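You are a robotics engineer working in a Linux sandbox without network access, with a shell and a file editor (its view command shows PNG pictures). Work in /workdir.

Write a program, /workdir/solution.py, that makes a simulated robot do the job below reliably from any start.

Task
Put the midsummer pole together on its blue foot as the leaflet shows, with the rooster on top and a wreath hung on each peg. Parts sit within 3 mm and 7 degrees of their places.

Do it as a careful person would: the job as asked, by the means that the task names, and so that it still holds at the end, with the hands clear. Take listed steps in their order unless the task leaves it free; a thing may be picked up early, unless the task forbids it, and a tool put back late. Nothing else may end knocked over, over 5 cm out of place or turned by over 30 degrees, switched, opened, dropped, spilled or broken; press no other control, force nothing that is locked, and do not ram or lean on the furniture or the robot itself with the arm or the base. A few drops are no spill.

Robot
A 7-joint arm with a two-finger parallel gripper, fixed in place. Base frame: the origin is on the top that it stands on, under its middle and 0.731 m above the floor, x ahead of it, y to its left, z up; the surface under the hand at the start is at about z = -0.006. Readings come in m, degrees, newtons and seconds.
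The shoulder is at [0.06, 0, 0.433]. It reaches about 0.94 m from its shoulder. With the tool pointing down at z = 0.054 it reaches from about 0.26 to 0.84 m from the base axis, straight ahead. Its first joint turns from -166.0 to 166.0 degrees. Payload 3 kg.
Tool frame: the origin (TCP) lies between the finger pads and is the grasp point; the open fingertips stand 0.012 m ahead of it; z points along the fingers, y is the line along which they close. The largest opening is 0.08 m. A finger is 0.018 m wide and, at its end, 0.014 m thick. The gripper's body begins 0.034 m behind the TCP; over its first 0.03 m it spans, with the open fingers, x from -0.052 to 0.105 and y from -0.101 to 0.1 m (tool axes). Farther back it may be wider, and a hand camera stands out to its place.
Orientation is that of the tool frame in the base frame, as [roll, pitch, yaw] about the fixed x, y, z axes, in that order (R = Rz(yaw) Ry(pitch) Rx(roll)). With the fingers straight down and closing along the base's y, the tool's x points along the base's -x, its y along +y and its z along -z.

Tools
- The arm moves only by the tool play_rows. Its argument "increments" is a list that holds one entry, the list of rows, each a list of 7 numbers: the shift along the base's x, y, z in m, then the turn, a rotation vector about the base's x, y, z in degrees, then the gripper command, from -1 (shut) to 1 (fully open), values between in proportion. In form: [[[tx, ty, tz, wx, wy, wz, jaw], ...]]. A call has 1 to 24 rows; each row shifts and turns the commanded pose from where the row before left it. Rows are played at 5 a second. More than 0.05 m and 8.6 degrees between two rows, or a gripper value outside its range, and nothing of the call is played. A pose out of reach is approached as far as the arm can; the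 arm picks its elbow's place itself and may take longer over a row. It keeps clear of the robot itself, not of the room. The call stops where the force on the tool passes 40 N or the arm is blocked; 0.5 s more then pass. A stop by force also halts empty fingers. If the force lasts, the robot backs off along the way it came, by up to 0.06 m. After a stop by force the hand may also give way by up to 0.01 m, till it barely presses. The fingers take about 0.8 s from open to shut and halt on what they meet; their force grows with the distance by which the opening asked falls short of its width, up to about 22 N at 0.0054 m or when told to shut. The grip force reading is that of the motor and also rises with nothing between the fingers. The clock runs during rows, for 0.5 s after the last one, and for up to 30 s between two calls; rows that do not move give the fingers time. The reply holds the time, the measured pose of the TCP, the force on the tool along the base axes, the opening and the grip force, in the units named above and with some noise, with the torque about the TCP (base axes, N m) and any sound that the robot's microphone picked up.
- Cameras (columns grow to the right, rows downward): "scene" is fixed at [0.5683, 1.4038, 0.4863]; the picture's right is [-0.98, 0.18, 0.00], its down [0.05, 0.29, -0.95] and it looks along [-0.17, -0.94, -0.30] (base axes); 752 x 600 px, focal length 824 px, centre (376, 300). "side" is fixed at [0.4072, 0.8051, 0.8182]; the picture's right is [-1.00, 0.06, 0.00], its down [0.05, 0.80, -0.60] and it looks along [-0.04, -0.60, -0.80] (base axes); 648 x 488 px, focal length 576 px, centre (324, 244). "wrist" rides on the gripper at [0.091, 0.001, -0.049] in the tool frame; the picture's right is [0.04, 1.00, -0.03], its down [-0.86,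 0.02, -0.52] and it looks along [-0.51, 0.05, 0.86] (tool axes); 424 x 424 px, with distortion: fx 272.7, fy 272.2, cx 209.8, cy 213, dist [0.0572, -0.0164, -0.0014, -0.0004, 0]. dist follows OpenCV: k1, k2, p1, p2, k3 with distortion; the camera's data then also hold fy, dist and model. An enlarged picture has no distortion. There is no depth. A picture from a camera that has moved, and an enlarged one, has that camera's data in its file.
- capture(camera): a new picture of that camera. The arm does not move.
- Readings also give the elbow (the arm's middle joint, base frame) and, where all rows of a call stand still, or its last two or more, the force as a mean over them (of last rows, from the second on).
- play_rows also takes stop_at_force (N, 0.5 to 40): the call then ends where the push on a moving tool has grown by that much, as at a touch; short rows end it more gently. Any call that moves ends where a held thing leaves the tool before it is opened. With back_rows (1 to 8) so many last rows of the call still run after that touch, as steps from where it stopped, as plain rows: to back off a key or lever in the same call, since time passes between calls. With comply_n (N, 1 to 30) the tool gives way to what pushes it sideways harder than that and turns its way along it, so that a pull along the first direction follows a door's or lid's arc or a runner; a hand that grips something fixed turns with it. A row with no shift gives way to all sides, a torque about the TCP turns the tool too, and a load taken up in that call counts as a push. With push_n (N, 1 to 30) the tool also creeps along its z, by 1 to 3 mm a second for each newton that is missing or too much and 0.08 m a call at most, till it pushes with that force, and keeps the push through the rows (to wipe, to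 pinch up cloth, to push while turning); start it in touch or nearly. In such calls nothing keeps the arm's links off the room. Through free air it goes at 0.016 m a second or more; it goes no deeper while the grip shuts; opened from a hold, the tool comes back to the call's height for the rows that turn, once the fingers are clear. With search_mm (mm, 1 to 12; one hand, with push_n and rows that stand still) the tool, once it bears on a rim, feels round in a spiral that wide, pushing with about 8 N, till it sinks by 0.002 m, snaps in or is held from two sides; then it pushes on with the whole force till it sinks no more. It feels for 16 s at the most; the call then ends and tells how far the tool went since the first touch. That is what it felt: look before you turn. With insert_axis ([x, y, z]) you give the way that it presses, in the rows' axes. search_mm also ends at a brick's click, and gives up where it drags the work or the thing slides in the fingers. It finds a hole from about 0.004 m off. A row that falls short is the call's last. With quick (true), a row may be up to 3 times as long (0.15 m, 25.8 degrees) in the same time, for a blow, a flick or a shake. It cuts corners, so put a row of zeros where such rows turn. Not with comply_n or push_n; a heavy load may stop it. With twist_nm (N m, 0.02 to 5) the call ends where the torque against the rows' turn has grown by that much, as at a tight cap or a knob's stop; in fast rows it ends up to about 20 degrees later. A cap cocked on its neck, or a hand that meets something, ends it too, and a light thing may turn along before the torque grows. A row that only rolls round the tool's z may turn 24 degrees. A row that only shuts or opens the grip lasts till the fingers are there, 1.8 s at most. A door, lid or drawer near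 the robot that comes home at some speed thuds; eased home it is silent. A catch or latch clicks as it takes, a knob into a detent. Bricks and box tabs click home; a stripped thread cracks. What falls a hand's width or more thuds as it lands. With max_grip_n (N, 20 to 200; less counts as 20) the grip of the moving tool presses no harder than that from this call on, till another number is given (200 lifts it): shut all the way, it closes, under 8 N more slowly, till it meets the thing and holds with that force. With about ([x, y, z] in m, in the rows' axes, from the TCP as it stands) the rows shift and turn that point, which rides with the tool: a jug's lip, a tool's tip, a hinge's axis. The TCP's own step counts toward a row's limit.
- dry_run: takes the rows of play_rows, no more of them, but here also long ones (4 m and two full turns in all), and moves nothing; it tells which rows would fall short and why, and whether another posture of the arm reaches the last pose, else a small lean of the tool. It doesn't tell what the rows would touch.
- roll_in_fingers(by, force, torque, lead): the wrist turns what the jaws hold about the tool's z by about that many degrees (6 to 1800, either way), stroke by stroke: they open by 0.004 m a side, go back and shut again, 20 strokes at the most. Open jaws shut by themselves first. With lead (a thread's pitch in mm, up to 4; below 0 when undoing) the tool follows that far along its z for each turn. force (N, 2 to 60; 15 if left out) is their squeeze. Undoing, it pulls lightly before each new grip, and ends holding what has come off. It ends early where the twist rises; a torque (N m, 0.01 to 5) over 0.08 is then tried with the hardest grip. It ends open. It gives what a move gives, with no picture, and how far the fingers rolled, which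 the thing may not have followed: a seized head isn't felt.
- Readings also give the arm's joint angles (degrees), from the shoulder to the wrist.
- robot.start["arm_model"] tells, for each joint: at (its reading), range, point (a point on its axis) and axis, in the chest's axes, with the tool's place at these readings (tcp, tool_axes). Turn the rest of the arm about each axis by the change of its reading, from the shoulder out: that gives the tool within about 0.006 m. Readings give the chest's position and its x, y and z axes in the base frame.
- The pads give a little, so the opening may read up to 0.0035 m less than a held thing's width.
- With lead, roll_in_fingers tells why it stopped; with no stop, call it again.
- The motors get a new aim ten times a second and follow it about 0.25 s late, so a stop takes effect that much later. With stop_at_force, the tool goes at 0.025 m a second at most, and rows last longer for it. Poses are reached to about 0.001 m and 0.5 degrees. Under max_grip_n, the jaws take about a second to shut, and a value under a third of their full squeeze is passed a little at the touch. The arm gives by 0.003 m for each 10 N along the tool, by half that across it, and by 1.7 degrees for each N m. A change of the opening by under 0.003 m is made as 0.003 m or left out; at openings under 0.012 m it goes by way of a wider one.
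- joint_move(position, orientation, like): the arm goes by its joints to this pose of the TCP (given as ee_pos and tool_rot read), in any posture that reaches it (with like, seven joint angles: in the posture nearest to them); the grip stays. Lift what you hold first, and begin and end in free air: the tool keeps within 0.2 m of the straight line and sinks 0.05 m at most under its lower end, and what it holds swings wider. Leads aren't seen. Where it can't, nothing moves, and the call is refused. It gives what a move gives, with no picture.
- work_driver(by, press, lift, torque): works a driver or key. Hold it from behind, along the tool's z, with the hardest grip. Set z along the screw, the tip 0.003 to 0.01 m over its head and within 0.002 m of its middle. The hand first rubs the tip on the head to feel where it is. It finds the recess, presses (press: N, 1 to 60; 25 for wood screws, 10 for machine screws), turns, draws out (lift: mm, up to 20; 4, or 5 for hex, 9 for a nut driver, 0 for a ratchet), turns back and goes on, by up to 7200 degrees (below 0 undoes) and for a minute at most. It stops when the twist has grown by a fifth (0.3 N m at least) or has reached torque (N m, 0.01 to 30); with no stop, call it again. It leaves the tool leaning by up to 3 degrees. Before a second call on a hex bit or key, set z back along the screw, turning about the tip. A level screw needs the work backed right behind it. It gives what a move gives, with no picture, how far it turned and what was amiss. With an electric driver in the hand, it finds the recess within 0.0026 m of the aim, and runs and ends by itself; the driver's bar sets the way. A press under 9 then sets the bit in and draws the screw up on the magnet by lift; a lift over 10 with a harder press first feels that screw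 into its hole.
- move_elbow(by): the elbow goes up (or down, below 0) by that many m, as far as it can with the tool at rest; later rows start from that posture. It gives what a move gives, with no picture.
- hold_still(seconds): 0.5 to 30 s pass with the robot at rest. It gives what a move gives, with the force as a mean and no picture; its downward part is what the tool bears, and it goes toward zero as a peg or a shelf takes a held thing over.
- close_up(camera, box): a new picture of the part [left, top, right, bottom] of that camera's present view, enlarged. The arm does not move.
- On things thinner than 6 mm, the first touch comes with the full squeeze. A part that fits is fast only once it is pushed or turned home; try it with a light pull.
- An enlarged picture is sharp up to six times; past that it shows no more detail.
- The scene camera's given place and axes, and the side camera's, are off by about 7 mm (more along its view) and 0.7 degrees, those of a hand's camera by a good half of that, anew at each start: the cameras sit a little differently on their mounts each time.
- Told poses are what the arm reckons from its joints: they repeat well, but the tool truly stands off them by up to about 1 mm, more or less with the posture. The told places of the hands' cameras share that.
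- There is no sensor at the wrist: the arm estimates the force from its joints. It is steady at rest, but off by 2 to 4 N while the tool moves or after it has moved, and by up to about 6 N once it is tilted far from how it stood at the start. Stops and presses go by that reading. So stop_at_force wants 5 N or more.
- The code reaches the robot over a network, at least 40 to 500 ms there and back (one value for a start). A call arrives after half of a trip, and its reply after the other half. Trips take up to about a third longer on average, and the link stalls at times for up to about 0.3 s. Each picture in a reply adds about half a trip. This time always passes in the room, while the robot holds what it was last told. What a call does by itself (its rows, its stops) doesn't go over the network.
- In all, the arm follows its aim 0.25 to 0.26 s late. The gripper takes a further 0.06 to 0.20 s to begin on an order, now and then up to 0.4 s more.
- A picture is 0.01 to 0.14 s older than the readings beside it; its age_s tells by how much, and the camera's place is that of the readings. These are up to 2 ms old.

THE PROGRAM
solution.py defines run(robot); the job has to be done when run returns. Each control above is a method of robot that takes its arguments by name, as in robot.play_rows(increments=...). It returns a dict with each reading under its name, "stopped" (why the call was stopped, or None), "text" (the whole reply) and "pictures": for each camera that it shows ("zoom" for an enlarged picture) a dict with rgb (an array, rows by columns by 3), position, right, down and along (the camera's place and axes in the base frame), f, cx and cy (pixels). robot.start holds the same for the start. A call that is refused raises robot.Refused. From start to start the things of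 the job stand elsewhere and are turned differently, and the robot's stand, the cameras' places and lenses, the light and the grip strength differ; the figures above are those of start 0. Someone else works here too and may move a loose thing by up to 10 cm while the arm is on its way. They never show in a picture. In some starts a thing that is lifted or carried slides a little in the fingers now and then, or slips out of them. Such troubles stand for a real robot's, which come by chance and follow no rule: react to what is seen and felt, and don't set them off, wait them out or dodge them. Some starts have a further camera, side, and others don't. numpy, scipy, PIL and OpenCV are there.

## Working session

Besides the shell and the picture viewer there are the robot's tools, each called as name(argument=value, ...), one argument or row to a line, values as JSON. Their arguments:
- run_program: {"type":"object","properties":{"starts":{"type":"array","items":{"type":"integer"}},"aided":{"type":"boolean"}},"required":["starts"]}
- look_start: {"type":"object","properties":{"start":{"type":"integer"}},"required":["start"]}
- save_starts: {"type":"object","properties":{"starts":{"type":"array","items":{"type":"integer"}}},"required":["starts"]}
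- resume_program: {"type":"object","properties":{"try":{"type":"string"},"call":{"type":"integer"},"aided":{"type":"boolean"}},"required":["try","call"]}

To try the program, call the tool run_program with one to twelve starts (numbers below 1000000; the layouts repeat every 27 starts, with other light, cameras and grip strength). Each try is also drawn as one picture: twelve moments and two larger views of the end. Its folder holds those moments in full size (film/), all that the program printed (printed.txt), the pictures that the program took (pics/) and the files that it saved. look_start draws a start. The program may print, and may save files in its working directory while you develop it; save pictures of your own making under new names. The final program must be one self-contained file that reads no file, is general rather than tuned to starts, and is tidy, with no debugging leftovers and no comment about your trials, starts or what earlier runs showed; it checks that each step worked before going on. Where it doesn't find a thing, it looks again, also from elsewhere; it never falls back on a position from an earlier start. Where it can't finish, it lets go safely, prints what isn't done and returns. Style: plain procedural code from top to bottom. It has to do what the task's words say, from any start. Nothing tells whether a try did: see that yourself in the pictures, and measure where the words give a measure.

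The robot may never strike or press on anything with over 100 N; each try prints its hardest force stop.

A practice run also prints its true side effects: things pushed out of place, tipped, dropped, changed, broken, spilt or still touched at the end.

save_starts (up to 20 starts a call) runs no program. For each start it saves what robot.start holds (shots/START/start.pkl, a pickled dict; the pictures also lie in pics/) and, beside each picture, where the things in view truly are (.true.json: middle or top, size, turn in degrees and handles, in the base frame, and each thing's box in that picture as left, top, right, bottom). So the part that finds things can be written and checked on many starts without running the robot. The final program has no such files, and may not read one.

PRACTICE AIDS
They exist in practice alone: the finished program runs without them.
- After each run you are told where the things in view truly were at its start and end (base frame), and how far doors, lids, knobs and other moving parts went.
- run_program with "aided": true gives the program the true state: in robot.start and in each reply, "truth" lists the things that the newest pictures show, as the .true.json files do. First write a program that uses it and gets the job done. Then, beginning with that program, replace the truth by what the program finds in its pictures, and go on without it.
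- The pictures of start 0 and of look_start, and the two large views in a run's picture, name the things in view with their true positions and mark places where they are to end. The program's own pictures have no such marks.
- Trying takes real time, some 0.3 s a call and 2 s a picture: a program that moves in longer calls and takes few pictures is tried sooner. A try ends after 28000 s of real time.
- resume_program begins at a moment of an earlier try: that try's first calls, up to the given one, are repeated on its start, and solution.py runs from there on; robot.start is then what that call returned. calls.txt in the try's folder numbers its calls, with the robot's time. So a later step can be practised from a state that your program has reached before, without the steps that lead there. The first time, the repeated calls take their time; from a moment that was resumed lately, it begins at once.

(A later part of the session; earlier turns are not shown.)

```bash
cd /workdir && cat src/c_arm.py src/d_look.py
```

```text
# ---------------------------------------------------------------- the arm: reach and clearance

SHOULDER = np.array([0.06, 0.0])
STAND = solid("plain", block((-205, 160), (-135, 230), (65, 103)))
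STAND_POINTS = np.array([(x, y, z) for x in np.linspace(-205, 160, 25) for y in np.linspace(-135, 230, 25)
                         for z in (65, 103)]) * MM
SAFE_HEIGHT = 0.33
FINGER = np.array([[(-9, 9), (0, 14.5), (-6, 12)], [(-9, 9), (5, 20), (-14, -6)], [(-11, 11), (8, 26), (-34, -14)]])
HAND = np.array([[(-21, 21), (-102, 102), (-105, -34)], [(-53, -20), (-20, 20), (-85, -43)],
                 [(72, 112), (-20, 20), (-88, -43)], [(20, 80), (-8, 8), (-100, -70)],
                 [(-46, 85), (-88, 105), (-148, -100)], [(-47, 47), (-47, 47), (-280, -148)]])
FINGERS = 2 * len(FINGER)


def hand_boxes(opening):
    """The hand as boxes (mm, tool frame), the fingers first."""
    finger = FINGER + np.array([[0], [opening / MM / 2], [0]])
    return np.vstack([finger, np.sort(finger * [[1], [-1], [1]]), HAND])


def box_distances(boxes, points):
    """The least distance (m) of each box to points that are given in the boxes' frame."""
    boxes, points = boxes.astype(np.float32), np.ascontiguousarray(points.T / MM, np.float32)
    x, y, z = (np.maximum(boxes[:, axis, :1] - points[axis], points[axis] - boxes[:, axis, 1:]) for axis in range(3))
    outside = np.sqrt(np.maximum(x, 0) ** 2 + np.maximum(y, 0) ** 2 + np.maximum(z, 0) ** 2)
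    return (outside + np.minimum(np.maximum(np.maximum(x, y), z), 0)).min(1, initial=100.0) * MM


def arm_chain(w, joints):
    """The tool's pose, and a point and the axis of each joint, at these joint angles."""
    model = w["robot"].start["arm_model"]
    pose, points, axes = frame(w["robot"].start["chest position"]), [], []
    for axis, point, change in zip(np.array(model["axis"]), model["point"], joints - model["at"]):
        points.append(carry(pose, point))
        axes.append(pose[:3, :3] @ axis)
        turn = frame(turn=axis * change)
        turn[:3, 3] = point - turn[:3, :3] @ point
        pose = pose @ turn
    tool = frame(model["tcp"])
    tool[:3, :3] = np.transpose(model["tool_axes"])
    return pose @ tool, np.array(points), np.array(axes)


def posture(w, pose, caution=1.0):
    """Joint angles that reach a pose from above, clear of the desk, or None; caution scales the reserve."""
    limits = np.array(w["robot"].start["arm_model"]["range"])
    wrist = carry(pose, (0, 0, -0.21))[:2] - SHOULDER
    too_low = pose[2, 2] > 0.18 or hand_heights(pose, 0)[FINGERS:].min() < w["ground"] - 0.003
    if too_low or np.linalg.norm(wrist) < 0.205 + 0.03 * caution:
        return None
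    azimuth = np.degrees(np.arctan2(wrist[1], wrist[0]))
    heading = np.degrees(np.arctan2(pose[0, 1] + pose[1, 0], pose[0, 0] - pose[1, 1]))
    middle = limits[6].mean()
    joints = np.array([azimuth, 20, 0, 135, 0, 25, (azimuth - heading - middle) % 360 - 180 + middle])
    freedom = np.array([1, 1, 0.1, 1, 1, 1, 1])
    for _ in range(25):
        tool, points, axes = arm_chain(w, joints)
        error = np.r_[pose[:3, 3] - tool[:3, 3], 0.3 * np.radians(turn_between(tool, pose))]
        if np.linalg.norm(error) < 3e-4:
            spare = np.minimum(joints - limits[:, 0], limits[:, 1] - joints)
            roomy = np.all(spare > caution * np.array([8, 8, 8, 3, 8, 6, 10])) and joints[3] > 15 + 20 * caution
            return joints if roomy else None
        slopes = np.vstack([np.cross(axes, tool[:3, 3] - points).T, 0.3 * axes.T]) * freedom
        change = np.degrees(freedom * (slopes.T @ np.linalg.solve(slopes @ slopes.T + 1e-4 * np.eye(6), error)))
        joints = joints + change * min(1, 25 / np.abs(change).max())
    return None


def obstacles(w, but=None):
    """Points on everything known that the hand must not touch."""
    return np.vstack([STAND_POINTS, w["leaflet"], w["tray"], w["touched"], *[
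        skin_of(name, pose) for name, pose in w["poses"].items() if name not in (but, w["held"])]])


def hand_gaps(tool, opening, points):
    """The room left by the points round the fingers, and round the rest of the hand."""
    gaps = box_distances(hand_boxes(opening), carry(inverse(tool), points))
    return gaps[:FINGERS].min(), gaps[FINGERS:].min()


def hand_corners(tool):
    return carry(tool, HAND[:, range(3), list(product((0, 1), repeat=3))].reshape(-1, 3) * MM)


def hand_heights(tools, opening):
    """How high the lowest corner of each of the hand's boxes is, at one pose of the tool or many."""
    return (hand_boxes(opening) * MM * tools[..., None, 2, :3, None]).min(-1).sum(-1) + tools[..., None, 2, 3]


def forearm_gap(w, joints, points):
    """The room left by the points round the wrist and forearm, taken as a row of balls."""
    _, places, axes = arm_chain(w, joints)
    wrist, back, aside = places[5], -axes[4], axes[5]
    balls = [(wrist, 0.058), (wrist + 0.04 * aside, 0.058), (wrist + 0.08 * aside, 0.056),
             (wrist + 0.09 * aside + 0.07 * back, 0.04), (wrist + 0.08 * aside + 0.13 * back, 0.04),
             (wrist + 0.05 * aside + 0.18 * back, 0.056), (wrist + 0.23 * back, 0.065)]
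    return min(np.linalg.norm(points - middle, axis=1).min() - radius for middle, radius in balls)


def off_strip(w, points):
    """How far points lie beside the middle of the strip where the parts are."""
    a, b = w["strip"]
    along = np.clip((points[:, :2] - a) @ (b - a) / ((b - a) @ (b - a) + 1e-9), 0, 1)
    return np.linalg.norm(points[:, :2] - a - along[:, None] * (b - a), axis=1)


def overreach(w, tool):
    """How deep the hand dips into the unchecked room beside that strip."""
    points = hand_corners(tool)
    return max(0.0, (np.minimum(3.5 * (off_strip(w, points) - 0.15), 0.29) - (points[:, 2] - w["ground"])).max())


def room(w, tool, joints, points):
    """The least room round the hand, the forearm and what is held."""
    gap = min(*hand_gaps(tool, w["reading"]["width"], points), forearm_gap(w, joints, points),
              hand_heights(tool, w["reading"]["width"]).min() - w["ground"] - 0.015)
    if w["held"]:
        pose, shape = tool @ w["grip"], SKIN[kind_of(w["held"])]
        bounds = np.c_[shape.min(0), shape.max(0)][None] / MM
        gap = min(gap, box_distances(bounds, carry(inverse(pose), points))[0],
                  carry(pose, shape)[:, 2].min() - w["ground"] - 0.015)
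    return gap


# ---------------------------------------------------------------- moving

class Trouble(Exception):
    """A step did not work out."""


class FootMoved(Trouble):
    """The foot was not seen where it stood before."""


def pose_read(reading):
    pose = frame(reading["ee_pos"])
    pose[:3, :3] = Rotation.from_euler("xyz", reading["tool_rot"], degrees=True).as_matrix()
    return pose


def tool_pose(w):
    return pose_read(w["reading"])


def note(w, reading):
    """Keep the newest readings. If the held part is gone, free the fingers of whatever they shut on instead."""
    w["reading"] = reading
    if w["held"] and (reading["width"] < 0.5 * w["held width"] or "left the tool" in str(reading["stopped"])):
        name, w["held"] = w["held"], None
        del w["poses"][name]
        set_opening(w, w["held width"] + 0.007)
        glide(w, above(w, tool_pose(w), tool_pose(w)[2, 3] + 0.05), 0.01)
        raise Trouble(f"the {name} slipped out of the fingers")


def play(w, steps, **options):
    """Play rows of shift and turn with the present grip; returns why they stopped, if they did."""
    rows = [[*map(float, step), w["opening"] / 0.04 - 1] for step in steps]
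    for first in range(0, len(rows), 24):
        note(w, w["robot"].play_rows(increments=[rows[first:first + 24]], **options))
        if w["reading"]["stopped"]:
            break
    return w["reading"]["stopped"]


def rows_between(start, goal, stride):
    whole = np.r_[goal[:3, 3] - start[:3, 3], turn_between(start, goal)]
    count = int(max(np.linalg.norm(whole[:3]) / stride, np.linalg.norm(whole[3:]) / 6)) + 1
    return [whole / count] * count


def glide(w, goal, stride=0.015, **options):
    """Move the tool straight to a pose."""
    return play(w, rows_between(tool_pose(w), goal, stride) + [np.zeros(6)], **options)


def creep(w, goal):
    """Move gently to a pose; tells whether it got there. It takes two stops at one place to be sure of a touch."""
    for attempt in range(5):
        before = tool_pose(w)
        if not glide(w, goal, 0.004, stop_at_force=7):
            return True
        if attempt and within(before, tool_pose(w), 2, 2):
            break
    return False


def set_opening(w, opening):
    w["opening"] = float(np.clip(opening, 0, 0.08))
    play(w, np.zeros((2, 6)))


def above(w, pose, height):
    """A reachable pose at that height over the given one, shifted or rolled if need be."""
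    outward = np.r_[pose[:2, 3] - SHOULDER, 0]
    for shift, roll in product((0, 0.03, -0.03, 0.06, -0.06, 0.1, -0.1, 0.15, 0.2), (0, 25, -25)):
        way = outward / np.linalg.norm(outward) * shift + UP * max(0, height - pose[2, 3])
        high = frame(way) @ pose @ about("z", roll)
        if posture(w, high) is not None:
            return high
    return pose


def leg_is_clear(w, leg, points, ends, margin):
    """Whether the arm keeps a margin between two postures; near its tight ends less will do."""
    steps = int((np.abs(leg[1] - leg[0]) / (2, 2, 3, 2, 6, 6, 8)).max()) + 3
    for joints in np.linspace(*leg, steps)[1:]:
        tool = arm_chain(w, joints)[0]
        wanted = min(margin, *[gap - 0.004 + 0.1 * apart(tool, pose)[0] for pose, gap, _ in ends])
        if room(w, tool, joints, points) < wanted or overreach(w, tool) > max(dip for _, _, dip in ends) + 0.03:
            return False
    return True


def route_to(w, goal):
    """Poses and postures that lead to a pose over whatever stands in the way; none if there is no way."""
    points = thinned(obstacles(w), 6 * MM)
    stops = [(tool_pose(w), np.array(w["reading"]["joint angles"], float)), (goal, posture(w, goal, 0.2))]
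    if stops[1][1] is None:
        return []
    ends = [(pose, room(w, pose, joints, points), overreach(w, pose)) for pose, joints in stops]
    if leg_is_clear(w, (stops[0][1], stops[1][1]), points, ends, 0.03):
        return stops[1:]
    trees, chance = [[[stop]] for stop in stops], w["chance"]
    for turn, height, side in product(range(30), (0.14, 0.22, SAFE_HEIGHT, SAFE_HEIGHT + 0.1, 0, 0.09), (0, 1)):
        path = trees[side][chance.integers(len(trees[side])) if turn % 2 else 0]
        (pose, joints), margin = path[-1], max(0.008, 0.03 - 0.003 * turn)
        x, y, angle = chance.normal(0, (0.04, 0.04, 20)) * (turn > 0)
        via = above(w, frame((x, y, 0)) @ turned(pose, pose[:3, 3], UP * angle), height)
        path = path + [(via, posture(w, via))]
        if path[-1][1] is not None and leg_is_clear(w, (joints, path[-1][1]), points, ends, margin):
            trees[side].append(path)
            for other in trees[1 - side][:6]:
                if leg_is_clear(w, (path[-1][1], other[-1][1]), points, ends, margin):
                    return other[1:] + path[::-1] if side else path[1:] + other[::-1]
    return []


def travel(w, goal, wary=False):
    """Go to a pose by the joints, in steps so short that the arm keeps to the checked way."""
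    route = route_to(w, goal)
    if not route:
        raise Trouble("there is no clear way")
    for pose, end in route:
        start = np.array(w["reading"]["joint angles"], float)
        steps = int((np.abs(end - start) / (18, 18, 20, 18, 30, 30, 40)).max()) + 1
        stops = [(arm_chain(w, joints)[0], joints) for joints in np.linspace(start, end, steps + 1)[1:-1]]
        for tool, joints in stops + [(pose, end)]:
            if overreach(w, tool) > max(0.02 if wary else 0.1, overreach(w, tool_pose(w)) - 0.02):
                feel_way(w, tool)
            swing(w, tool, joints)


def feel_way(w, goal):
    """Go slowly into unchecked room; if stopped twice at one place, back off and mark that as taken."""
    start, stops = tool_pose(w), []
    while len(stops) < 2 or (len(stops) < 6 and not within(*stops[-2:], 6, 3)):
        if not play(w, np.repeat(rows_between(tool_pose(w), goal, 0.01), 2, axis=0) / 2, stop_at_force=9):
            return
        stops.append(tool_pose(w))
    corners = hand_corners(stops[-1])
    aside = off_strip(w, corners)
    outermost = corners[aside > aside.max() - 0.03]
    w["touched"] = np.vstack([w["touched"], *[outermost + UP * rise for rise in np.arange(-0.1, 0.05, 0.02)]])
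    glide(w, start)
    raise Trouble("the hand touched something beside the board")


def swing(w, pose, joints):
    if np.abs(joints - w["reading"]["joint angles"]).max() < 8 and within(tool_pose(w), pose, 1, 1):
        return
    angles = Rotation.from_matrix(pose[:3, :3]).as_euler("xyz", degrees=True)
    try:
        note(w, w["robot"].joint_move(position=pose[:3, 3].tolist(), orientation=angles.tolist(), like=joints.tolist()))
    except w["robot"].Refused:
        glide(w, pose, 0.025)
    if w["reading"]["stopped"] or apart(tool_pose(w), pose)[0] > 0.01:
        raise Trouble(f"a move fell short ({w['reading']['stopped']})")


# ---------------------------------------------------------------- looking

def told_pose(picture):
    pose = frame(picture["position"])
    pose[:3, :3] = Rotation.from_matrix(np.c_[picture["right"], picture["down"], picture["along"]]).as_matrix()
    return pose


def take_view(w, camera, points=None, margin=0.006):
    """A picture without distortion: of all that the camera sees, or enlarged round some points."""
    first = w["robot"].start["pictures"][camera]
    size = np.array(first["rgb"].shape[1::-1])
    low, high = np.zeros(2), size
    if points is not None:
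        told = tool_pose(w) @ w["mount"] if camera == "wrist" else told_pose(first)
        local = carry(inverse(told @ w["fixes"][camera]), points)
        flat = np.clip(local[:, :2] / np.maximum(local[:, 2:], 0.01), -1, 1)
        flat *= 1 + first.get("dist", [0])[0] * (flat ** 2).sum(1, keepdims=True)
        spots = np.clip(flat * first["f"] + (first["cx"], first["cy"]), 0, size)
        extent = np.ptp(spots, axis=0) + 2 * margin * first["f"] / max(np.median(local[:, 2]), 0.05)
        half = size * np.clip((extent / size).max(), 1 / 6, 1) / 2
        middle = np.clip((spots.min(0) + spots.max(0)) / 2, half, size - half)
        low, high = middle - half, middle + half
    picture = w["robot"].close_up(camera=camera, box=[int(round(v)) for v in (*low, *high)])["pictures"]["zoom"]
    told = told_pose(picture)
    return {"camera": camera, "rgb": np.asarray(picture["rgb"]), "f": picture["f"], "told": told,
            "centre": np.array([picture["cx"], picture["cy"]]) - 0.5, "clock": w["reading"]["clock"],
            "tool": told @ inverse(w["mount"]) if camera == "wrist" else tool_pose(w),
            "hand": [solid("plain", block(*box)) for box in hand_boxes(w["reading"]["width"])
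                     [:FINGERS if camera == "wrist" else None]]}


def eye(w, view):
    """The pose that takes base coordinates to those of the view's camera."""
    return inverse(view["told"] @ w["fixes"][view["camera"]])


def with_others(w, view, name):
    """The view, with everything that may hide the named part."""
    bodies = [(view["hand"], view["tool"]), ([STAND], np.eye(4))]
    for other, pose in w["poses"].items():
        if other != name:
            bodies.append((SOLIDS[kind_of(other)], view["tool"] @ w["grip"] if other == w["held"] else pose))
    return {**view, "kind": kind_of(name), "others": [(solids, eye(w, view) @ pose) for solids, pose in bodies]}


def unhidden(bodies, points):
    """Which points are in plain sight of a camera at the origin."""
    clear = np.ones(len(points), bool)
    for solids, pose in bodies:
        origin, rays = inverse(pose)[:3, 3], points @ pose[:3, :3]
        for piece in solids:
            if piece["planes"] is not None:
                clear &= ray_entry(piece, origin, rays) > 0.99
    return clear


def measure(w, name, pose, views, spread, reaches=(4, 2, 1, 1)):
    """Refine a part's pose on the views; returns it and how well it fits each of them.

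    spread is how far it may shift (mm) and turn (degrees) along the axes of the base.
    The arm's readings are slightly off in each posture, so older views may shift a little.
    """
    pivot = frame(middle_of(name, pose))
    rest = inverse(pivot) @ pose
    older = sorted({view["clock"] for view in views})[:-1]
    views = [{**with_others(w, view, name), "pivot": eye(w, view) @ pivot} for view in views]

    def placed(x, view):
        seen = view["pivot"] @ frame(x[:3] * MM, x[3:6]) @ rest
        if view["clock"] in older:
            seen[:3, 3] += x[6:].reshape(-1, 3)[older.index(view["clock"])] * MM
        return seen

    x, shares = fit_outline(views, placed, [*spread, *[0.4] * 3 * len(older)], reaches)
    return pivot @ frame(x[:3] * MM, x[3:6]) @ rest, shares


def pointing(heading, tilt):
    """The hand turned downward, with its camera toward the heading and raised by the tilt."""
    return about("z", heading) @ about("x", 180) @ about("y", tilt)


def aimed(w, spot, heading, tilt, distance):
    """The tool's pose at which the hand's camera has the spot in view from that distance."""
    tool = pointing(heading, tilt)
    return frame(spot - carry(tool @ w["mount"], np.array([0, -0.15, 1]) * distance)) @ tool


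def go_and_face(w, name, target, distance, avoid=()):
    """Take the hand's camera to where it sees the target points, and not as in the given views."""
    points, middle, here = thinned(obstacles(w), 6 * MM), target.mean(0), np.array(w["reading"]["joint angles"])
    bodies = [([STAND], np.eye(4))] + [(SOLIDS[kind_of(other)], pose) for other, pose in w["poses"].items()
                                      if other not in (name, w["held"])]
    found = []
    for farther in (0, 0.05, 0.11, 0.18):
        for heading, tilt in product(range(0, 360, 30), (0, -15, 20, 40)):
            tool = aimed(w, middle, heading, tilt, distance + farther)
            joints = posture(w, tool) if tool[2, 3] > w["ground"] + 0.095 else None
            if joints is None or room(w, tool, joints, points) < 0.025:
                continue
            camera = inverse(tool @ w["mount"])
            seen = unhidden([(solids, camera @ pose) for solids, pose in bodies],
                            carry(camera, target[::len(target) // 12 + 1])).mean()
            repeated = sum(max(0, 1 - np.linalg.norm(camera[2, :3] - eye(w, view)[2, :3]) / 0.6) for view in avoid)
            found.append((np.abs(joints - here).max() / 150 + abs(tilt) / 25 + 15 * farther + 8 * (1 - seen)
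                          + 60 * overreach(w, tool) + 5 * repeated, tool))
        if found and min(cost for cost, _ in found) < 1.5 + 15 * farther:
            break
    for _, tool in sorted(found, key=lambda entry: entry[0])[:4]:
        if route_to(w, tool):
            return travel(w, tool)
    raise Trouble("there is no place to look from")


# ---------------------------------------------------------------- finding the parts

COLOUR = {"foot": BLUE, "rooster": GOLD}
CELL = 1.5 * MM


def coloured_spots(w, colour, views, centre, radius):
    """Places on the desk where the views show something of that colour."""
    ticks = np.arange(-radius, radius, 0.004)
    grid = np.stack(np.meshgrid(centre[0] + ticks, centre[1] + ticks), axis=-1)
    best = np.zeros(grid.shape[:2], np.float32)
    grain, heights = (8, [0.018]) if colour == BLUE else (2, [0.008, 0.028, 0.05])
    tints = [colour_maps(view["rgb"])[..., colour] for view in views]
    if colour == GOLD:  # wood looks golden too, but in wide patches
        tints = [cv2.morphologyEx(tint, cv2.MORPH_TOPHAT, np.ones((31, 31))) for tint in tints]
    for height in heights:
        points = np.dstack([grid, np.full(best.shape, w["ground"] + height)])
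        total, count = np.zeros_like(best), np.zeros_like(best)
        for view, tint in zip(views, tints):
            spots = pixels(view, carry(eye(w, view), points)).astype(np.float32)
            total += cv2.remap(tint, spots, None, cv2.INTER_LINEAR)
            count += in_picture(view, spots)
        agreed = (total / np.maximum(count, min(2, len(views)))) ** 2
        spot, surround = (cv2.GaussianBlur(agreed, (0, 0), size) for size in (grain, 5 * grain))
        best = np.maximum(best, spot - 0.7 * surround)
    best = cv2.GaussianBlur(best, (0, 0), 0.75 * grain)
    reach = np.linalg.norm(grid - SHOULDER, axis=2)
    peaks = (best == cv2.dilate(best, np.ones((11, 11)))) & (best > 0.02) & (reach > 0.12) & (reach < 0.88)
    return grid[peaks][np.argsort(-best[peaks])][:30]


def coloured_core(kind):
    """The pieces of a part that have its telling colour, and their middle."""
    pieces = [piece["points"] for piece in SOLIDS[kind] if PAINTS[piece["paint"]][0] == COLOUR.get(kind, GREEN)]
    return pieces, np.vstack(pieces).mean(0)


def match_near(w, kind, turns, spot, views):
    """The resting pose near a spot whose silhouette stands out best in the part's colour."""
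    colour, (pieces, core) = COLOUR.get(kind, GREEN), coloured_core(kind)
    half = int(np.linalg.norm(np.vstack(pieces) - core, axis=1).max() * 1.15 / CELL) + 5
    shifts = np.array(list(product(np.arange(-20, 21) * CELL, np.arange(-20, 21) * CELL, [0])))
    height = w["ground"] + carry(turns[0], core)[2] - skin_of(kind, turns[0])[:, 2].min()
    middle, patches = np.r_[spot, height], []
    for view in views:
        camera = eye(w, view)
        local = carry(camera, middle)
        if in_picture(view, pixels(view, local)) and unhidden(
                [(view["hand"], camera @ view["tool"]), ([STAND], camera)], local[None])[0]:
            scale, origin = local[2] / view["f"] / CELL, pixels(view, local)
            warp = np.c_[np.eye(2) * scale, half + 30 - origin * scale]
            patch = cv2.warpAffine(cv2.GaussianBlur(view["rgb"], (0, 0), 0.35 / scale), warp, (2 * half + 61,) * 2)
            lookup = np.round((pixels(view, carry(camera, middle + shifts)) - origin) * scale).astype(int)
            patches.append((view, camera, scale, origin, colour_maps(patch)[..., colour], np.clip(lookup + 30, 0, 60)))
    best = (0.0, np.eye(4))
    for turn in turns if patches else []:
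        pose, scores = frame(middle - carry(turn, core)) @ turn, []
        for view, camera, scale, origin, patch, lookup in patches:
            mask = np.zeros((2 * half + 1,) * 2, np.float32)
            for points in pieces:
                spots = (pixels(view, carry(camera @ pose, points)) - origin) * scale + half
                cv2.fillConvexPoly(mask, cv2.convexHull(np.round(spots * 16).astype(np.int32)), 1, cv2.LINE_8, 4)
            rim = cv2.dilate(mask, np.ones((7, 7))) - mask
            pattern = mask / max(mask.sum(), 1) - rim / max(rim.sum(), 1)
            scores.append(cv2.matchTemplate(patch, pattern, cv2.TM_CCORR)[lookup[:, 1], lookup[:, 0]])
        scores = np.sum(scores, axis=0) / max(len(scores), min(2, len(views)))
        if scores.max() > best[0]:
            best = (scores.max(), frame(shifts[scores.argmax()]) @ pose)
    return best


def candidates(w, kind, views, spots, rests):
    """Likely poses of a kind of part near the spots, with their scores, the best first."""
    found = []
    for spot, (tilt, period) in product(spots, rests):
        stride = 90 if period == 90 and kind != "foot" else 10 if kind == "crossbar" else 15
        turns = [about("z", angle) @ tilt for angle in range(0, 180 if kind == "crossbar" else period, stride)]
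        score, pose = match_near(w, kind, turns, spot, views)
        if score > 0.09:
            turns = [about("z", angle) @ frame(-pose[:3, 3]) @ pose for angle in (-8, -4, 0, 4, 8)]
            found.append(match_near(w, kind, turns, carry(pose, coloured_core(kind)[1])[:2], views))
    return sorted(found, key=lambda entry: -entry[0])
```

```bash
cd /workdir && cat src/e_survey.py src/f_plan.py
```

```text
def look_down(w, spot, heading, tilt):
    """A wide picture of the desk round a spot; the heading counts from the arm's direction."""
    azimuth = np.degrees(np.arctan2(*(spot - SHOULDER)[::-1]))
    travel(w, above(w, aimed(w, np.r_[spot, w["ground"] + 0.015], azimuth + heading, tilt, 0.35), 0.24))
    return take_view(w, "wrist")


def likely_feet(w, views, centre=SHOULDER, radius=0.85):
    """Poses at which the views seem to show the foot, with their scores, the best first."""
    found = []
    for score, pose in candidates(w, "foot", views, coloured_spots(w, BLUE, views, centre, radius), RESTS["foot"])[:5]:
        pose, shares = measure(w, "foot", pose, views, (10, 10, 3, 0.1, 0.1, 8), (8, 5, 3, 3))
        found.append((score * shares.max(), pose))
    return sorted(found, key=lambda entry: -entry[0])


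def find_foot(w):
    """Look with the hand's camera where the fixed one hints at the foot, then all round."""
    hints = [pose[:2, 3] for _, pose in likely_feet(w, [take_view(w, "scene")])[:2]]
    round_about = [SHOULDER + about("z", angle)[:2, 0] * 0.45 for angle in (0, 40, 80, -40, -80)]
    for spot in hints + round_about:
        w["strip"] = (spot, spot)
        try:
            found = likely_feet(w, [look_down(w, spot, 180, 5)])
        except Trouble:
            continue
        if found and found[0][0] > 0.35:
            w["poses"]["foot"] = found[0][1]
            return
    raise Trouble("the foot was not found")


def calibrate(w, views):
    """Fit the foot's pose, and how the hand's camera truly sits, to views from several sides."""
    foot = w["poses"]["foot"]
    views = [{**with_others(w, view, "foot"), "number": number} for number, view in enumerate(views)]

    def placed(x, view):
        slack = frame(x[10:].reshape(-1, 3)[view["number"]] * MM)
        return inverse(view["told"] @ frame(x[4:7] * MM, x[7:10])) @ slack @ foot @ frame(x[:3] * MM, UP * x[3])

    spread = [10, 10, 10, 5, 3, 3, 5, 0.5, 0.5, 0.5] + [0.2] * 3 * len(views)
    x, shares = fit_outline(views, placed, spread, (20, 12, 8, 4, 2, 1, 1))
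    if len(views) < 3 or shares.min() < 0.45:
        raise Trouble("the pictures of the foot disagree")
    w["fixes"]["wrist"] = frame(x[4:7] * MM, x[7:10])
    w["poses"]["foot"] = foot @ frame(x[:3] * MM, UP * x[3])
    w["ground"] = w["poses"]["foot"][2, 3]


def align_scene(w):
    """Correct the fixed camera's pose by where it sees the foot."""
    foot = w["poses"]["foot"]
    view = with_others(w, take_view(w, "scene", skin_of("foot", foot), 0.04), "foot")
    x, shares = fit_outline([view], lambda x, view: inverse(frame(x[:3] * MM, x[3:])) @ eye(w, view) @ foot,
                            (7, 7, 12, 0.7, 0.7, 0.7), (35, 25, 15, 8, 4, 2, 1.5, 1.5))
    w["fixes"]["scene"] = frame(x[:3] * MM, x[3:])
    w["cameras"] = ["scene", "wrist"] if shares[0] > 0.4 else ["wrist"]


def desk_map(w, views, height):
    """The desk round the foot as if seen from straight above, and the place of each pixel."""
    ticks = np.arange(-230, 231) * 0.002
    places = np.dstack(np.meshgrid(ticks, ticks, height)) + w["poses"]["foot"][:3, 3]
    layers, count = [], 0
    for view in views:
        local = carry(eye(w, view), places)
        spots = pixels(view, local).astype(np.float32)
        seen = in_picture(view, spots)
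        seen[seen] = unhidden([(view["hand"], eye(w, view) @ view["tool"])], local[seen])
        layers.append(np.where(seen[..., None], cv2.remap(view["rgb"], spots, None, cv2.INTER_LINEAR), 255))
        count = count + seen
    picture = np.take_along_axis(np.sort(layers, axis=0), count[None, ..., None] // 2, axis=0)[0]
    picture[count == 0] = np.median(picture[count > 0], axis=0)
    return picture.astype(np.float32), places


def find_board(w, views):
    """The rectangle round the foot that stands out most from the desk."""
    picture = cv2.resize(desk_map(w, views, 0)[0], (231, 231), interpolation=cv2.INTER_AREA)
    sizes = [tuple(int(half / 0.004) * 2 + 1 + grown for half in BOARD_HALF) for grown in (-6, 0, 6)]
    best = 0
    for angle in range(180):
        aligned = cv2.warpAffine(picture, cv2.getRotationMatrix2D((115, 115), angle, 1), (231, 231))
        sums = [cv2.boxFilter(aligned, -1, size, normalize=False)[85:146, 65:166] for size in sizes]
        inside, outside = np.diff(sums, axis=0) / np.diff(np.prod(sizes, axis=1))[:, None, None, None]
        contrast = np.linalg.norm(inside - outside, axis=2)
        if contrast.max() > best:
            best, (row, column) = contrast.max(), np.unravel_index(contrast.argmax(), contrast.shape)
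            w["board"] = frame(w["poses"]["foot"][:3, 3]) @ about("z", angle) @ at(4 * (column - 50), 4 * (row - 30), 0)
    w["strip"] = carry(w["board"], [(-0.27, 0, 0), (0.27, 0, 0)])[:, :2]


def inside_board(w, points):
    """How far points lie inside the board's edge."""
    return (BOARD_HALF - np.abs(carry(inverse(w["board"]), points)[..., :2])).min(-1)


def find_leaflet(w, views):
    """Mark the leaflet, which leans back from the brightest long edge beside the board."""
    picture, places = desk_map(w, views, -BOARD_THICKNESS)
    whiteness = cv2.GaussianBlur(picture.min(2), (0, 0), 3)
    band = np.array(list(product(range(-200, 201, 20), (-30, -10, 10, 30), [0]))) * MM

    def contrast(pose):
        column, row = np.clip((carry(pose, band) - places[0, 0])[:, :2] / 0.002, 0, len(picture) - 1).astype(int).T
        return whiteness[row, column] @ np.sign(band[:, 1])

    edge = max((w["board"] @ about("z", side) @ at(x, y, 0) @ about("z", angle) for side, x, y, angle
                in product((0, 180), range(-140, 141, 20), range(160, 341, 10), range(-15, 16, 3))), key=contrast)
    w["leaflet"] = carry(edge, [(x, z / 2, z) for x in np.linspace(-0.23, 0.23, 24) for z in np.linspace(0, 0.27, 16)])


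def find_clutter(w, views):
    """Mark the low fittings of the board, and the tray beside it, as things to keep off."""
    picture, places = desk_map(w, views, 0.014)
    sharp = np.linalg.norm(cv2.morphologyEx(picture, cv2.MORPH_GRADIENT, np.ones((3, 3))), axis=2) > 75
    spots = places[sharp & (inside_board(w, places) > 0.015)]
    parts = cKDTree(np.vstack([skin_of(name, pose)[:, :2] for name, pose in w["poses"].items()]))
    spots = spots[parts.query(spots[:, :2])[0] > 0.012]
    w["fittings"] = np.vstack([spots + UP * rise for rise in (-0.006, 0.006)])
    picture, places = desk_map(w, views, 0.04)
    blue = cv2.morphologyEx(colour_maps(picture)[..., BLUE], cv2.MORPH_OPEN, np.ones((9, 9))) > 0.7
    w["tray"] = places[::4, ::4][(blue & (inside_board(w, places) < -0.015))[::4, ::4]]


def has_fallen(w, name):
    """Whether a loose part, or its twin, has been in the hand before."""
    return any(kind_of(other) == kind_of(name) and other not in w["stack"] for other in w["picked"])


def worth_a_look(w, spot):
    """Whether a loose part could lie at a spot: near the board, beside the pole, and not where none was found twice."""
    misses = sum(np.linalg.norm(spot - decoy) < 0.03 for decoy in w["decoys"])
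    beside = np.linalg.norm(spot - w["poses"]["foot"][:2, 3]) > 0.03
    return inside_board(w, np.r_[spot, 0]) > -0.2 and beside and misses < 2


def recognise(w, views, faintest):
    """Find in wide views the parts that are not yet on the foot; tells whether all are there."""
    order = ("crossbar", "pole", "spire", "first wreath", "second wreath", "garland", "rooster")
    loose = sorted([name for name in order if name not in w["stack"]], key=lambda name: has_fallen(w, name))
    w["poses"] = {name: w["poses"][name] for name in w["stack"]}
    spots = {colour: coloured_spots(w, colour, views, w["board"][:2, 3], 0.48) for colour in (GREEN, GOLD)}
    calm = not any(has_fallen(w, name) for name in loose)
    for least, upright in ((0.55, True), (0.55, calm), (0.3, True), (0.3, False), (faintest, False)):
        for name in [name for name in loose if name not in w["poses"]]:
            kind = kind_of(name)
            taken = cKDTree(obstacles(w, but="foot" if has_fallen(w, name) else None))
            free = [spot for spot in spots[COLOUR.get(kind, GREEN)]
                    if worth_a_look(w, spot) and taken.query(np.r_[spot, w["ground"] + 0.01])[0] > 0.012][:12]
            rests = RESTS[kind][:1 if upright and not has_fallen(w, name) else None]
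            for score, pose in candidates(w, kind, views, free, rests)[:3]:
                overlap = np.mean(taken.query(skin_of(name, pose))[0] < 0.003)
                if score > least and overlap < (0.1 if least > 0.2 else 0.25):
                    w["poses"][name] = pose
                    break
    twins = [name for name in loose if kind_of(name) == "wreath" and name in w["poses"]]
    nearest = sorted([w["poses"][name] for name in twins], key=lambda pose: apart(pose, w["poses"]["foot"])[0])
    w["poses"].update(zip(twins, nearest))  # so that no wreath is hung over one that is still to be taken
    return all(name in w["poses"] for name in loose)


def move_stack(w, motion):
    for name in w["stack"]:
        w["poses"][name] = motion @ w["poses"][name]


def follow_foot(w, views):
    """If the foot has been moved, move with it all that stands on it."""
    old = w["poses"]["foot"]
    for score, pose in likely_feet(w, views, old[:2, 3], 0.18)[:1]:
        new = min(pose @ QUARTERS, key=lambda pose: apart(pose, old)[1])
        if score > 0.2 and not within(new, old, 4, 3):
            move_stack(w, new @ inverse(old))


def take_stock(w, views=()):
    """Look over the board for the loose parts, and round about it if one is missing."""
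    views = list(views)
    ends, corners = [(-190, 0), (190, 0)], [(0, 0), (-260, 100), (-260, -100), (260, -100), (260, 100)]
    for stations, faintest in ((ends, 0.22), (corners, 0.11)):
        for x, y in stations:
            taken = []
            for _ in range(3 if y == 0 else 2):
                try:
                    go_and_face(w, None, carry(w["board"], [(x * MM, y * MM, 0.02)]), 0.33, taken)
                except Trouble:
                    break
                taken.append(take_view(w, "wrist"))
            views += taken
        follow_foot(w, views)
        if not w["cameras"]:
            find_board(w, views)
            find_leaflet(w, views)
        if recognise(w, views, faintest):
            break
    find_clutter(w, views)


def get_bearings(w):
    """Find the foot, the board and the parts, and correct the poses of the cameras."""
    w["poses"] = {}
    glide(w, above(w, tool_pose(w), SAFE_HEIGHT), 0.03)
    find_foot(w)
    foot, wide, close = w["poses"]["foot"], [], []
    for heading, tilt in ((90, 25), (180, 40), (180, 5), (270, 25), (355, 5)):
        try:
            wide.append(look_down(w, foot[:2, 3], heading, tilt))
        except Trouble:
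            continue
        close.append(take_view(w, "wrist", skin_of("foot", foot), 0.022))
    calibrate(w, close)
    find_board(w, wide)
    take_stock(w, wide)
    points, near = skin_of("foot", w["poses"]["foot"]), []
    for _ in range(4):
        go_and_face(w, "foot", points, 0.17, near)
        near.append(take_view(w, "wrist", points))
    calibrate(w, close + near)
    glide(w, above(w, tool_pose(w), 0.2), 0.03)
    align_scene(w)


# ---------------------------------------------------------------- choosing grips

# Where a part may be gripped: a frame whose y is the line of closing, the width (mm), a reluctance.
GRIPS = {
    "pole": [(at(0, 0, 143), 8.5, 0)] + [(about("z", angle) @ at(0, 0, z), width, 4) for angle in (0, 30, 60)
                                        for z, width in ((112, 12), (88, 12), (60, 18))],
    "garland": [(about("z", angle) @ at(0, 0, 4.5), 55, 0) for angle in range(0, 90, 18)],
    "crossbar": [(at(x, 0, 10), 18, abs(x) / 10) for x in (0, -20, 20, -36, 36)]
    + [(at(x, 0, 7.5) @ about("x", 90), 15, 4) for x in (-45, -22, 22, 45)],
    "spire": [(about("z", angle) @ at(0, 0, 36), 12, 0) for angle in (0, 30, 60)] + [(at(0, 0, 14), 18, 0)],
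    "rooster": [(at(0, 0, 24), 12, 0), (at(10, 0, 32), 12, 2), (at(-12, 0, 31), 12, 2),
                (at(0, 0, 7) @ about("z", 90), 12, 8), (at(-0.6, 0, 31) @ about("y", -7) @ about("z", 90), 37.5, 8)],
    "wreath": [(at(22.1, 0, 0) @ about("x", 90), 9, 0), (at(22.1, 0, 0) @ about("z", 90), 9, 16), (np.eye(4), 53, 2)],
}
# Where on the pads the part may lie, and a reluctance.
BITES = [(at(0, 0, 4), 0), (at(0, 0, 8.5), 1), (at(-6, 0, 9.5), 2)]
AWKWARD = 50  # the highest cost of a grip that is still tried


def released(width):
    """The opening at which a part of that width is let go."""
    return width + (0.014 if width > 0.04 else 0.007)


def holds_of(kind):
    """The poses of the tool, in a part's frame, at which only the pads touch it: at the grip, and once lifted.

    The two differ where a wreath is pinched askew, for it then swings flat between the pads.
    """
    holds = []
    turns = [about("y", angle) @ about("z", flip) for angle, flip in product(range(0, 360, 15), (0, 180))]
    for (place, width, reluctance), (bite, extra), turn in product(GRIPS[kind], BITES, turns):
        approach = turn @ inverse(bite)
        for skew in (0, -20, 20) if place is GRIPS["wreath"][0][0] else (0,):
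            hold = place @ about("z", skew) @ approach
            fingers, body = hand_gaps(hold, width * MM, SKIN[kind])
            if fingers > -1.2 * MM and body > 4 * MM:
                holds.append((hold, place @ approach, width * MM, reluctance + extra + 0.4 * abs(skew)))
    return holds


HOLDS = {kind: holds_of(kind) for kind in GRIPS}


def seat_of(w, name):
    """The frame of the place where a part belongs."""
    parent, place, _ = SEATS[name]
    return w["poses"][parent] @ place


def way_in(name):
    """The part's poses, in the frame of its seat, from just clear of it to where it is let go."""
    depth = SEATS[name][2]
    stages = [(0, 0, depth + 5), (0, 0, depth / 2), (0, 0, 0)] if depth else [(0, -23, 6), (0, 0, 6), (0, 0, 0.8)]
    return [at(*stage) @ RESTS[kind_of(name)][0][0] for stage in stages]


def clear_of_seat(name):
    return (at(0, 0, 15) if SEATS[name][2] else at(0, -15, 0)) @ way_in(name)[0]


def strain(w, stages, points, dread):
    """How awkward it is for the hand to pass through these poses and openings; infinite if it can't."""
    cost = 0
    for tool, opening in stages:
        fingers, body = hand_gaps(tool, opening, points)
        if fingers < 0.8 * MM or body < 3 * MM:
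            return np.inf
        cost = max(cost, dread * max(0, 1 - fingers / 0.0065, 1 - body / 0.015) ** 2)
    postures = [posture(w, tool) for tool, _ in (stages[0], stages[-2], stages[-1])]
    if any(joints is None for joints in postures) or np.ptp(postures, axis=0).max() > 45:
        return np.inf
    gap = min(forearm_gap(w, joints, points) for joints in postures)
    failed = sum(max(0, 1 - np.dot(apart(stages[0][0], tried), (25, 1 / 60))) for tried in w["failed grips"])
    return np.inf if gap < 0.004 else cost + max(0, 5 * (1 - gap / 0.02)) + 15 * failed


def lean_cost(tool):
    return 5 * (1 + tool[2, 2]) + 3 * abs(tool[2, 1])


def cheapest(options, full_cost, limit):
    """The best of (rough cost, tool) options under a limit; the full cost adds to the rough one."""
    best = (np.inf, None)
    for rough, tool in options:
        if rough >= min(best[0], limit):
            break
        best = min(best, (rough + full_cost(tool), tool), key=lambda entry: entry[0])
    return best


def ways_to_take(w, name, hold, width, floor):
    tools = w["poses"][name] @ ALIKE[kind_of(name)] @ hold
    heights = hand_heights(tools, width) - floor
    fit = (tools[:, 2, 2] < -0.45) & (heights[:, :FINGERS].min(1) > 0.4 * MM) & (heights[:, FINGERS:].min(1) > 6 * MM)
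    return sorted([(lean_cost(tool), tool) for tool in tools[fit]], key=lambda entry: entry[0])


def ways_to_put(w, name, hold):
    scene = np.array(w["robot"].start["pictures"]["scene"]["along"])
    tools = seat_of(w, name) @ way_in(name)[-1] @ ALIKE[kind_of(name)] @ hold
    options = [(lean_cost(tool) + 0.5 * abs(tool[:3, 0] @ scene), tool) for tool in tools if tool[2, 2] < 0.1]
    return sorted(options, key=lambda entry: entry[0])


def makeshift_puts(w, name, hold):
    """The rooster's pin is round: it can go on facing any way, and be turned with a second grip."""
    spins = range(30, 360, 30) if name == "rooster" else []
    return [(cost + 15, tool) for spin in spins for cost, tool in ways_to_put(w, name, about("z", spin) @ hold)]


def opening_for(tool, width, points):
    """How wide to open for a grip: less so where a neighbour stands close."""
    return width + np.clip(hand_gaps(tool, width, points)[0], 0.006, 0.014)


def strain_of_taking(w, tool, width, points, upward=UP):
    opening = opening_for(tool, width, points)
    crowded = np.clip(0.5 - min(hand_gaps(tool, opening, w["fittings"])) / 0.008, 0, 1)
    stages = [(frame(upward * rise) @ tool, opening) for rise in (0, 0.025, 0.05)]
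    return 10 * crowded + 50 * overreach(w, tool) + strain(w, stages, points, 6)


def strain_of_putting(w, name, tool, width, points):
    if min(hand_gaps(tool, released(width), points[:300])) < 0 \
            or hand_heights(tool, width).min() < w["ground"] + 0.025:
        return np.inf
    seat, way = seat_of(w, name), way_in(name)
    leaving = [(tool @ at(0, 0, -back), released(width)) for back in (0, 20, 45)]
    coming = [(seat @ stage @ inverse(seat @ way[-1]) @ tool, width) for stage in (way[1], way[0], clear_of_seat(name))]
    return 30 * overreach(w, tool) + strain(w, [*leaving[:2], *coming, leaving[2]], points, 20)


def nearest_first(points, pose):
    distances = np.linalg.norm(points - pose[:3, 3], axis=1)
    return points[np.argsort(distances)][:np.sum(distances < 0.33)]


def plan_grip(w, name, limit=AWKWARD):
    """The handiest grip with which a part can be both taken and put on."""
    here, there = (nearest_first(obstacles(w, but=name), pose) for pose in (w["poses"][name], seat_of(w, name)))
    floor, rough = skin_of(name, w["poses"][name])[:, 2].min(), []
    for hold, lifted, width, reluctance in HOLDS[kind_of(name)]:
        taking = ways_to_take(w, name, hold, width, floor)
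        putting = ways_to_put(w, name, lifted) + makeshift_puts(w, name, lifted) if taking else []
        if putting:
            bound = reluctance + taking[0][0] + putting[0][0]
            rough.append((bound, reluctance, width, inverse(lifted) @ hold, taking, putting))
    best = {"cost": np.inf}
    for bound, reluctance, width, swivel, taking, putting in sorted(rough, key=lambda entry: entry[0]):
        if bound >= limit:
            break
        put_cost, put = cheapest(putting, lambda tool: strain_of_putting(w, name, tool, width, there),
                                 limit - reluctance - taking[0][0])
        take_cost, take = cheapest(taking, lambda tool: strain_of_taking(w, tool, width, here),
                                   limit - reluctance - put_cost)
        if reluctance + take_cost + put_cost < limit:
            limit = reluctance + take_cost + put_cost
            best = {"cost": limit, "take": take, "put": put, "width": width, "upward": UP, "swivel": swivel}
    return best


def plan_regrip(w, name):
    """The surest handy hold, and its width, on a part that is on its seat."""
    seat, pose = seat_of(w, name) @ way_in(name)[-1], w["poses"][name]
    points = nearest_first(obstacles(w, but=name), seat)
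    options = sorted([(3 * reluctance + lean, (inverse(seat) @ tool, width))
                      for _, hold, width, reluctance in HOLDS[kind_of(name)]
                      for lean, tool in ways_to_put(w, name, hold)], key=lambda entry: entry[0])

    def full_cost(grip):
        stages = [(pose @ grip[0] @ at(0, 0, -back), grip[1] + 0.01) for back in (0, 20, 45)]
        return strain_of_putting(w, name, seat @ grip[0], grip[1], points) + strain(w, stages, points, 6)

    cost, grip = cheapest(options, full_cost, np.inf)
    if cost == np.inf:
        raise Trouble(f"there is no way to grip the {name} again")
    return grip


def pinches(name, pose):
    """Rough grips that would lift a part, however it may turn between the pads, and their costs."""
    points, places = skin_of(name, pose), np.unique([place[:3, 3] for place, _, _ in GRIPS[kind_of(name)]], axis=0)
    places = np.vstack(around(places, 8)) if kind_of(name) == "wreath" else places
    places = carry(pose, thinned(places, 0.008))
    for place, heading, tilt, roll in product(places, range(0, 360, 15), (-22, -12, 0, 15, 30, 45), (0, -15, 15)):
        tool = frame(place) @ pointing(heading, tilt) @ about("x", roll) @ at(0, 0, -4)
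        x, y, z = carry(inverse(tool), points).T
        between, central = (y[(np.abs(x) < half) & (z < 0.014) & (np.abs(y) < 0.032)] for half in (0.01, 0.004))
        if len(central) and np.ptp(between) < 0.06:
            width, taper = np.ptp(between), np.ptp(between) - np.ptp(central)
            tool = tool @ frame((0, between.min() + width / 2, 0))
            rise = max(0, points[:, 2].min() + MM - hand_heights(tool, width + 0.014).min())
            if rise < 8 * MM:
                yield lean_cost(tool) + 200 * width + 2500 * taper + 500 * rise, frame(UP * rise) @ tool, width


def ways_to_pinch(w, name, points):
    """The best pinches, each with the way up from it: straight, or along the tool from under the crossbar."""
    options = []
    for cost, tool, width in pinches(name, w["poses"][name]):
        for upward, reluctance in ((UP, 0), (tool[:3, 2] / tool[2, 2], 10)):
            strained = strain_of_taking(w, tool, width, points, upward)
            options.append((cost + reluctance + strained, (tool, width, upward)))
            if strained < np.inf:
                break
    return sorted(options, key=lambda entry: entry[0])[:40]


def laid_flat(w, name, pose):
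    """How a part will rest on the board once it no longer leans on anything."""
    up = max([(pose @ inverse(tilt @ turn))[:3, 2] for tilt, _ in RESTS[kind_of(name)]
              for turn in ALIKE[kind_of(name)]], key=lambda up: up[2])
    pose = turned(pose, middle_of(name, pose), np.degrees(np.arcsin(np.cross(up, UP))))
    return frame(UP * (w["ground"] - skin_of(name, pose)[:, 2].min())) @ pose


def free_spots(w, taken):
    """The roomiest place within easy reach on each half of the board."""
    for side in (-1, 1):
        spots = carry(w["board"], np.array(list(product(range(60, 241, 20), range(-70, 71, 20), [0]))) * side * MM)
        yield spots[np.min([3 * taken.query(spots[:, :2])[0], np.linalg.norm(spots - w["poses"]["foot"][:3, 3], axis=1),
                            0.38 - np.abs(np.linalg.norm(spots[:, :2] - SHOULDER, axis=1) - 0.5)], axis=0).argmax()]


def plan_shift(w, name):
    """A pinch with which a part can be set down on a free spot, turned so that it can be put on from there."""
    pose, points = w["poses"][name], thinned(obstacles(w, but=name), 4 * MM)
    taken = cKDTree(np.vstack([points, w["fittings"]])[:, :2])
    base = np.r_[middle_of(name, pose)[:2], skin_of(name, pose)[:, 2].min()]
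    options, best = ways_to_pinch(w, name, points), {"cost": np.inf}
    for spot, angle in product(free_spots(w, taken), range(0, 360, 30)):
        shift = frame(spot, UP * angle) @ frame(-base)
        laid = laid_flat(w, name, shift @ pose)
        cost, grip = cheapest(options, lambda grip: strain_of_taking(w, shift @ grip[0], grip[1], points), best["cost"])
        cost += AWKWARD * max(0, 1 - taken.query(skin_of(name, laid)[:, :2])[0].min() / 0.02)
        if cost < best["cost"]:
            shifted = {**w, "poses": {**w["poses"], name: laid}}
            cost += min(plan_grip(shifted, name, min(best["cost"] - cost, AWKWARD))["cost"], 2 * AWKWARD)
            if cost < best["cost"]:
                best = {"cost": cost, "take": grip[0], "width": grip[1], "upward": grip[2], "shift": shift}
    return best


def rehearse(w, limit):
    """How awkward the steps would be that depend on which way the pegs face."""
    w, total = {**w, "poses": dict(w["poses"])}, 0
    for name in SEATS:
        if name in w["poses"] and name not in w["stack"]:
            total += min(plan_grip(w, name, min(limit - total, AWKWARD))["cost"], 2 * AWKWARD)
        w["poses"][name] = seat_of(w, name) @ way_in(name)[-1]
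    return total


def choose_facing(w):
    """The foot's four sides are alike: let the pegs face the one that is handiest to work at."""
    foot, least = w["poses"]["foot"], np.inf
    for pose in sorted(foot @ QUARTERS, key=lambda pose: -pose[:2, 1] @ (foot[:2, 3] - SHOULDER)):
        cost = rehearse({**w, "poses": {**w["poses"], "foot": pose}}, least)
        if cost < least:
            least = cost
            move_stack(w, pose @ inverse(w["poses"]["foot"]))
```

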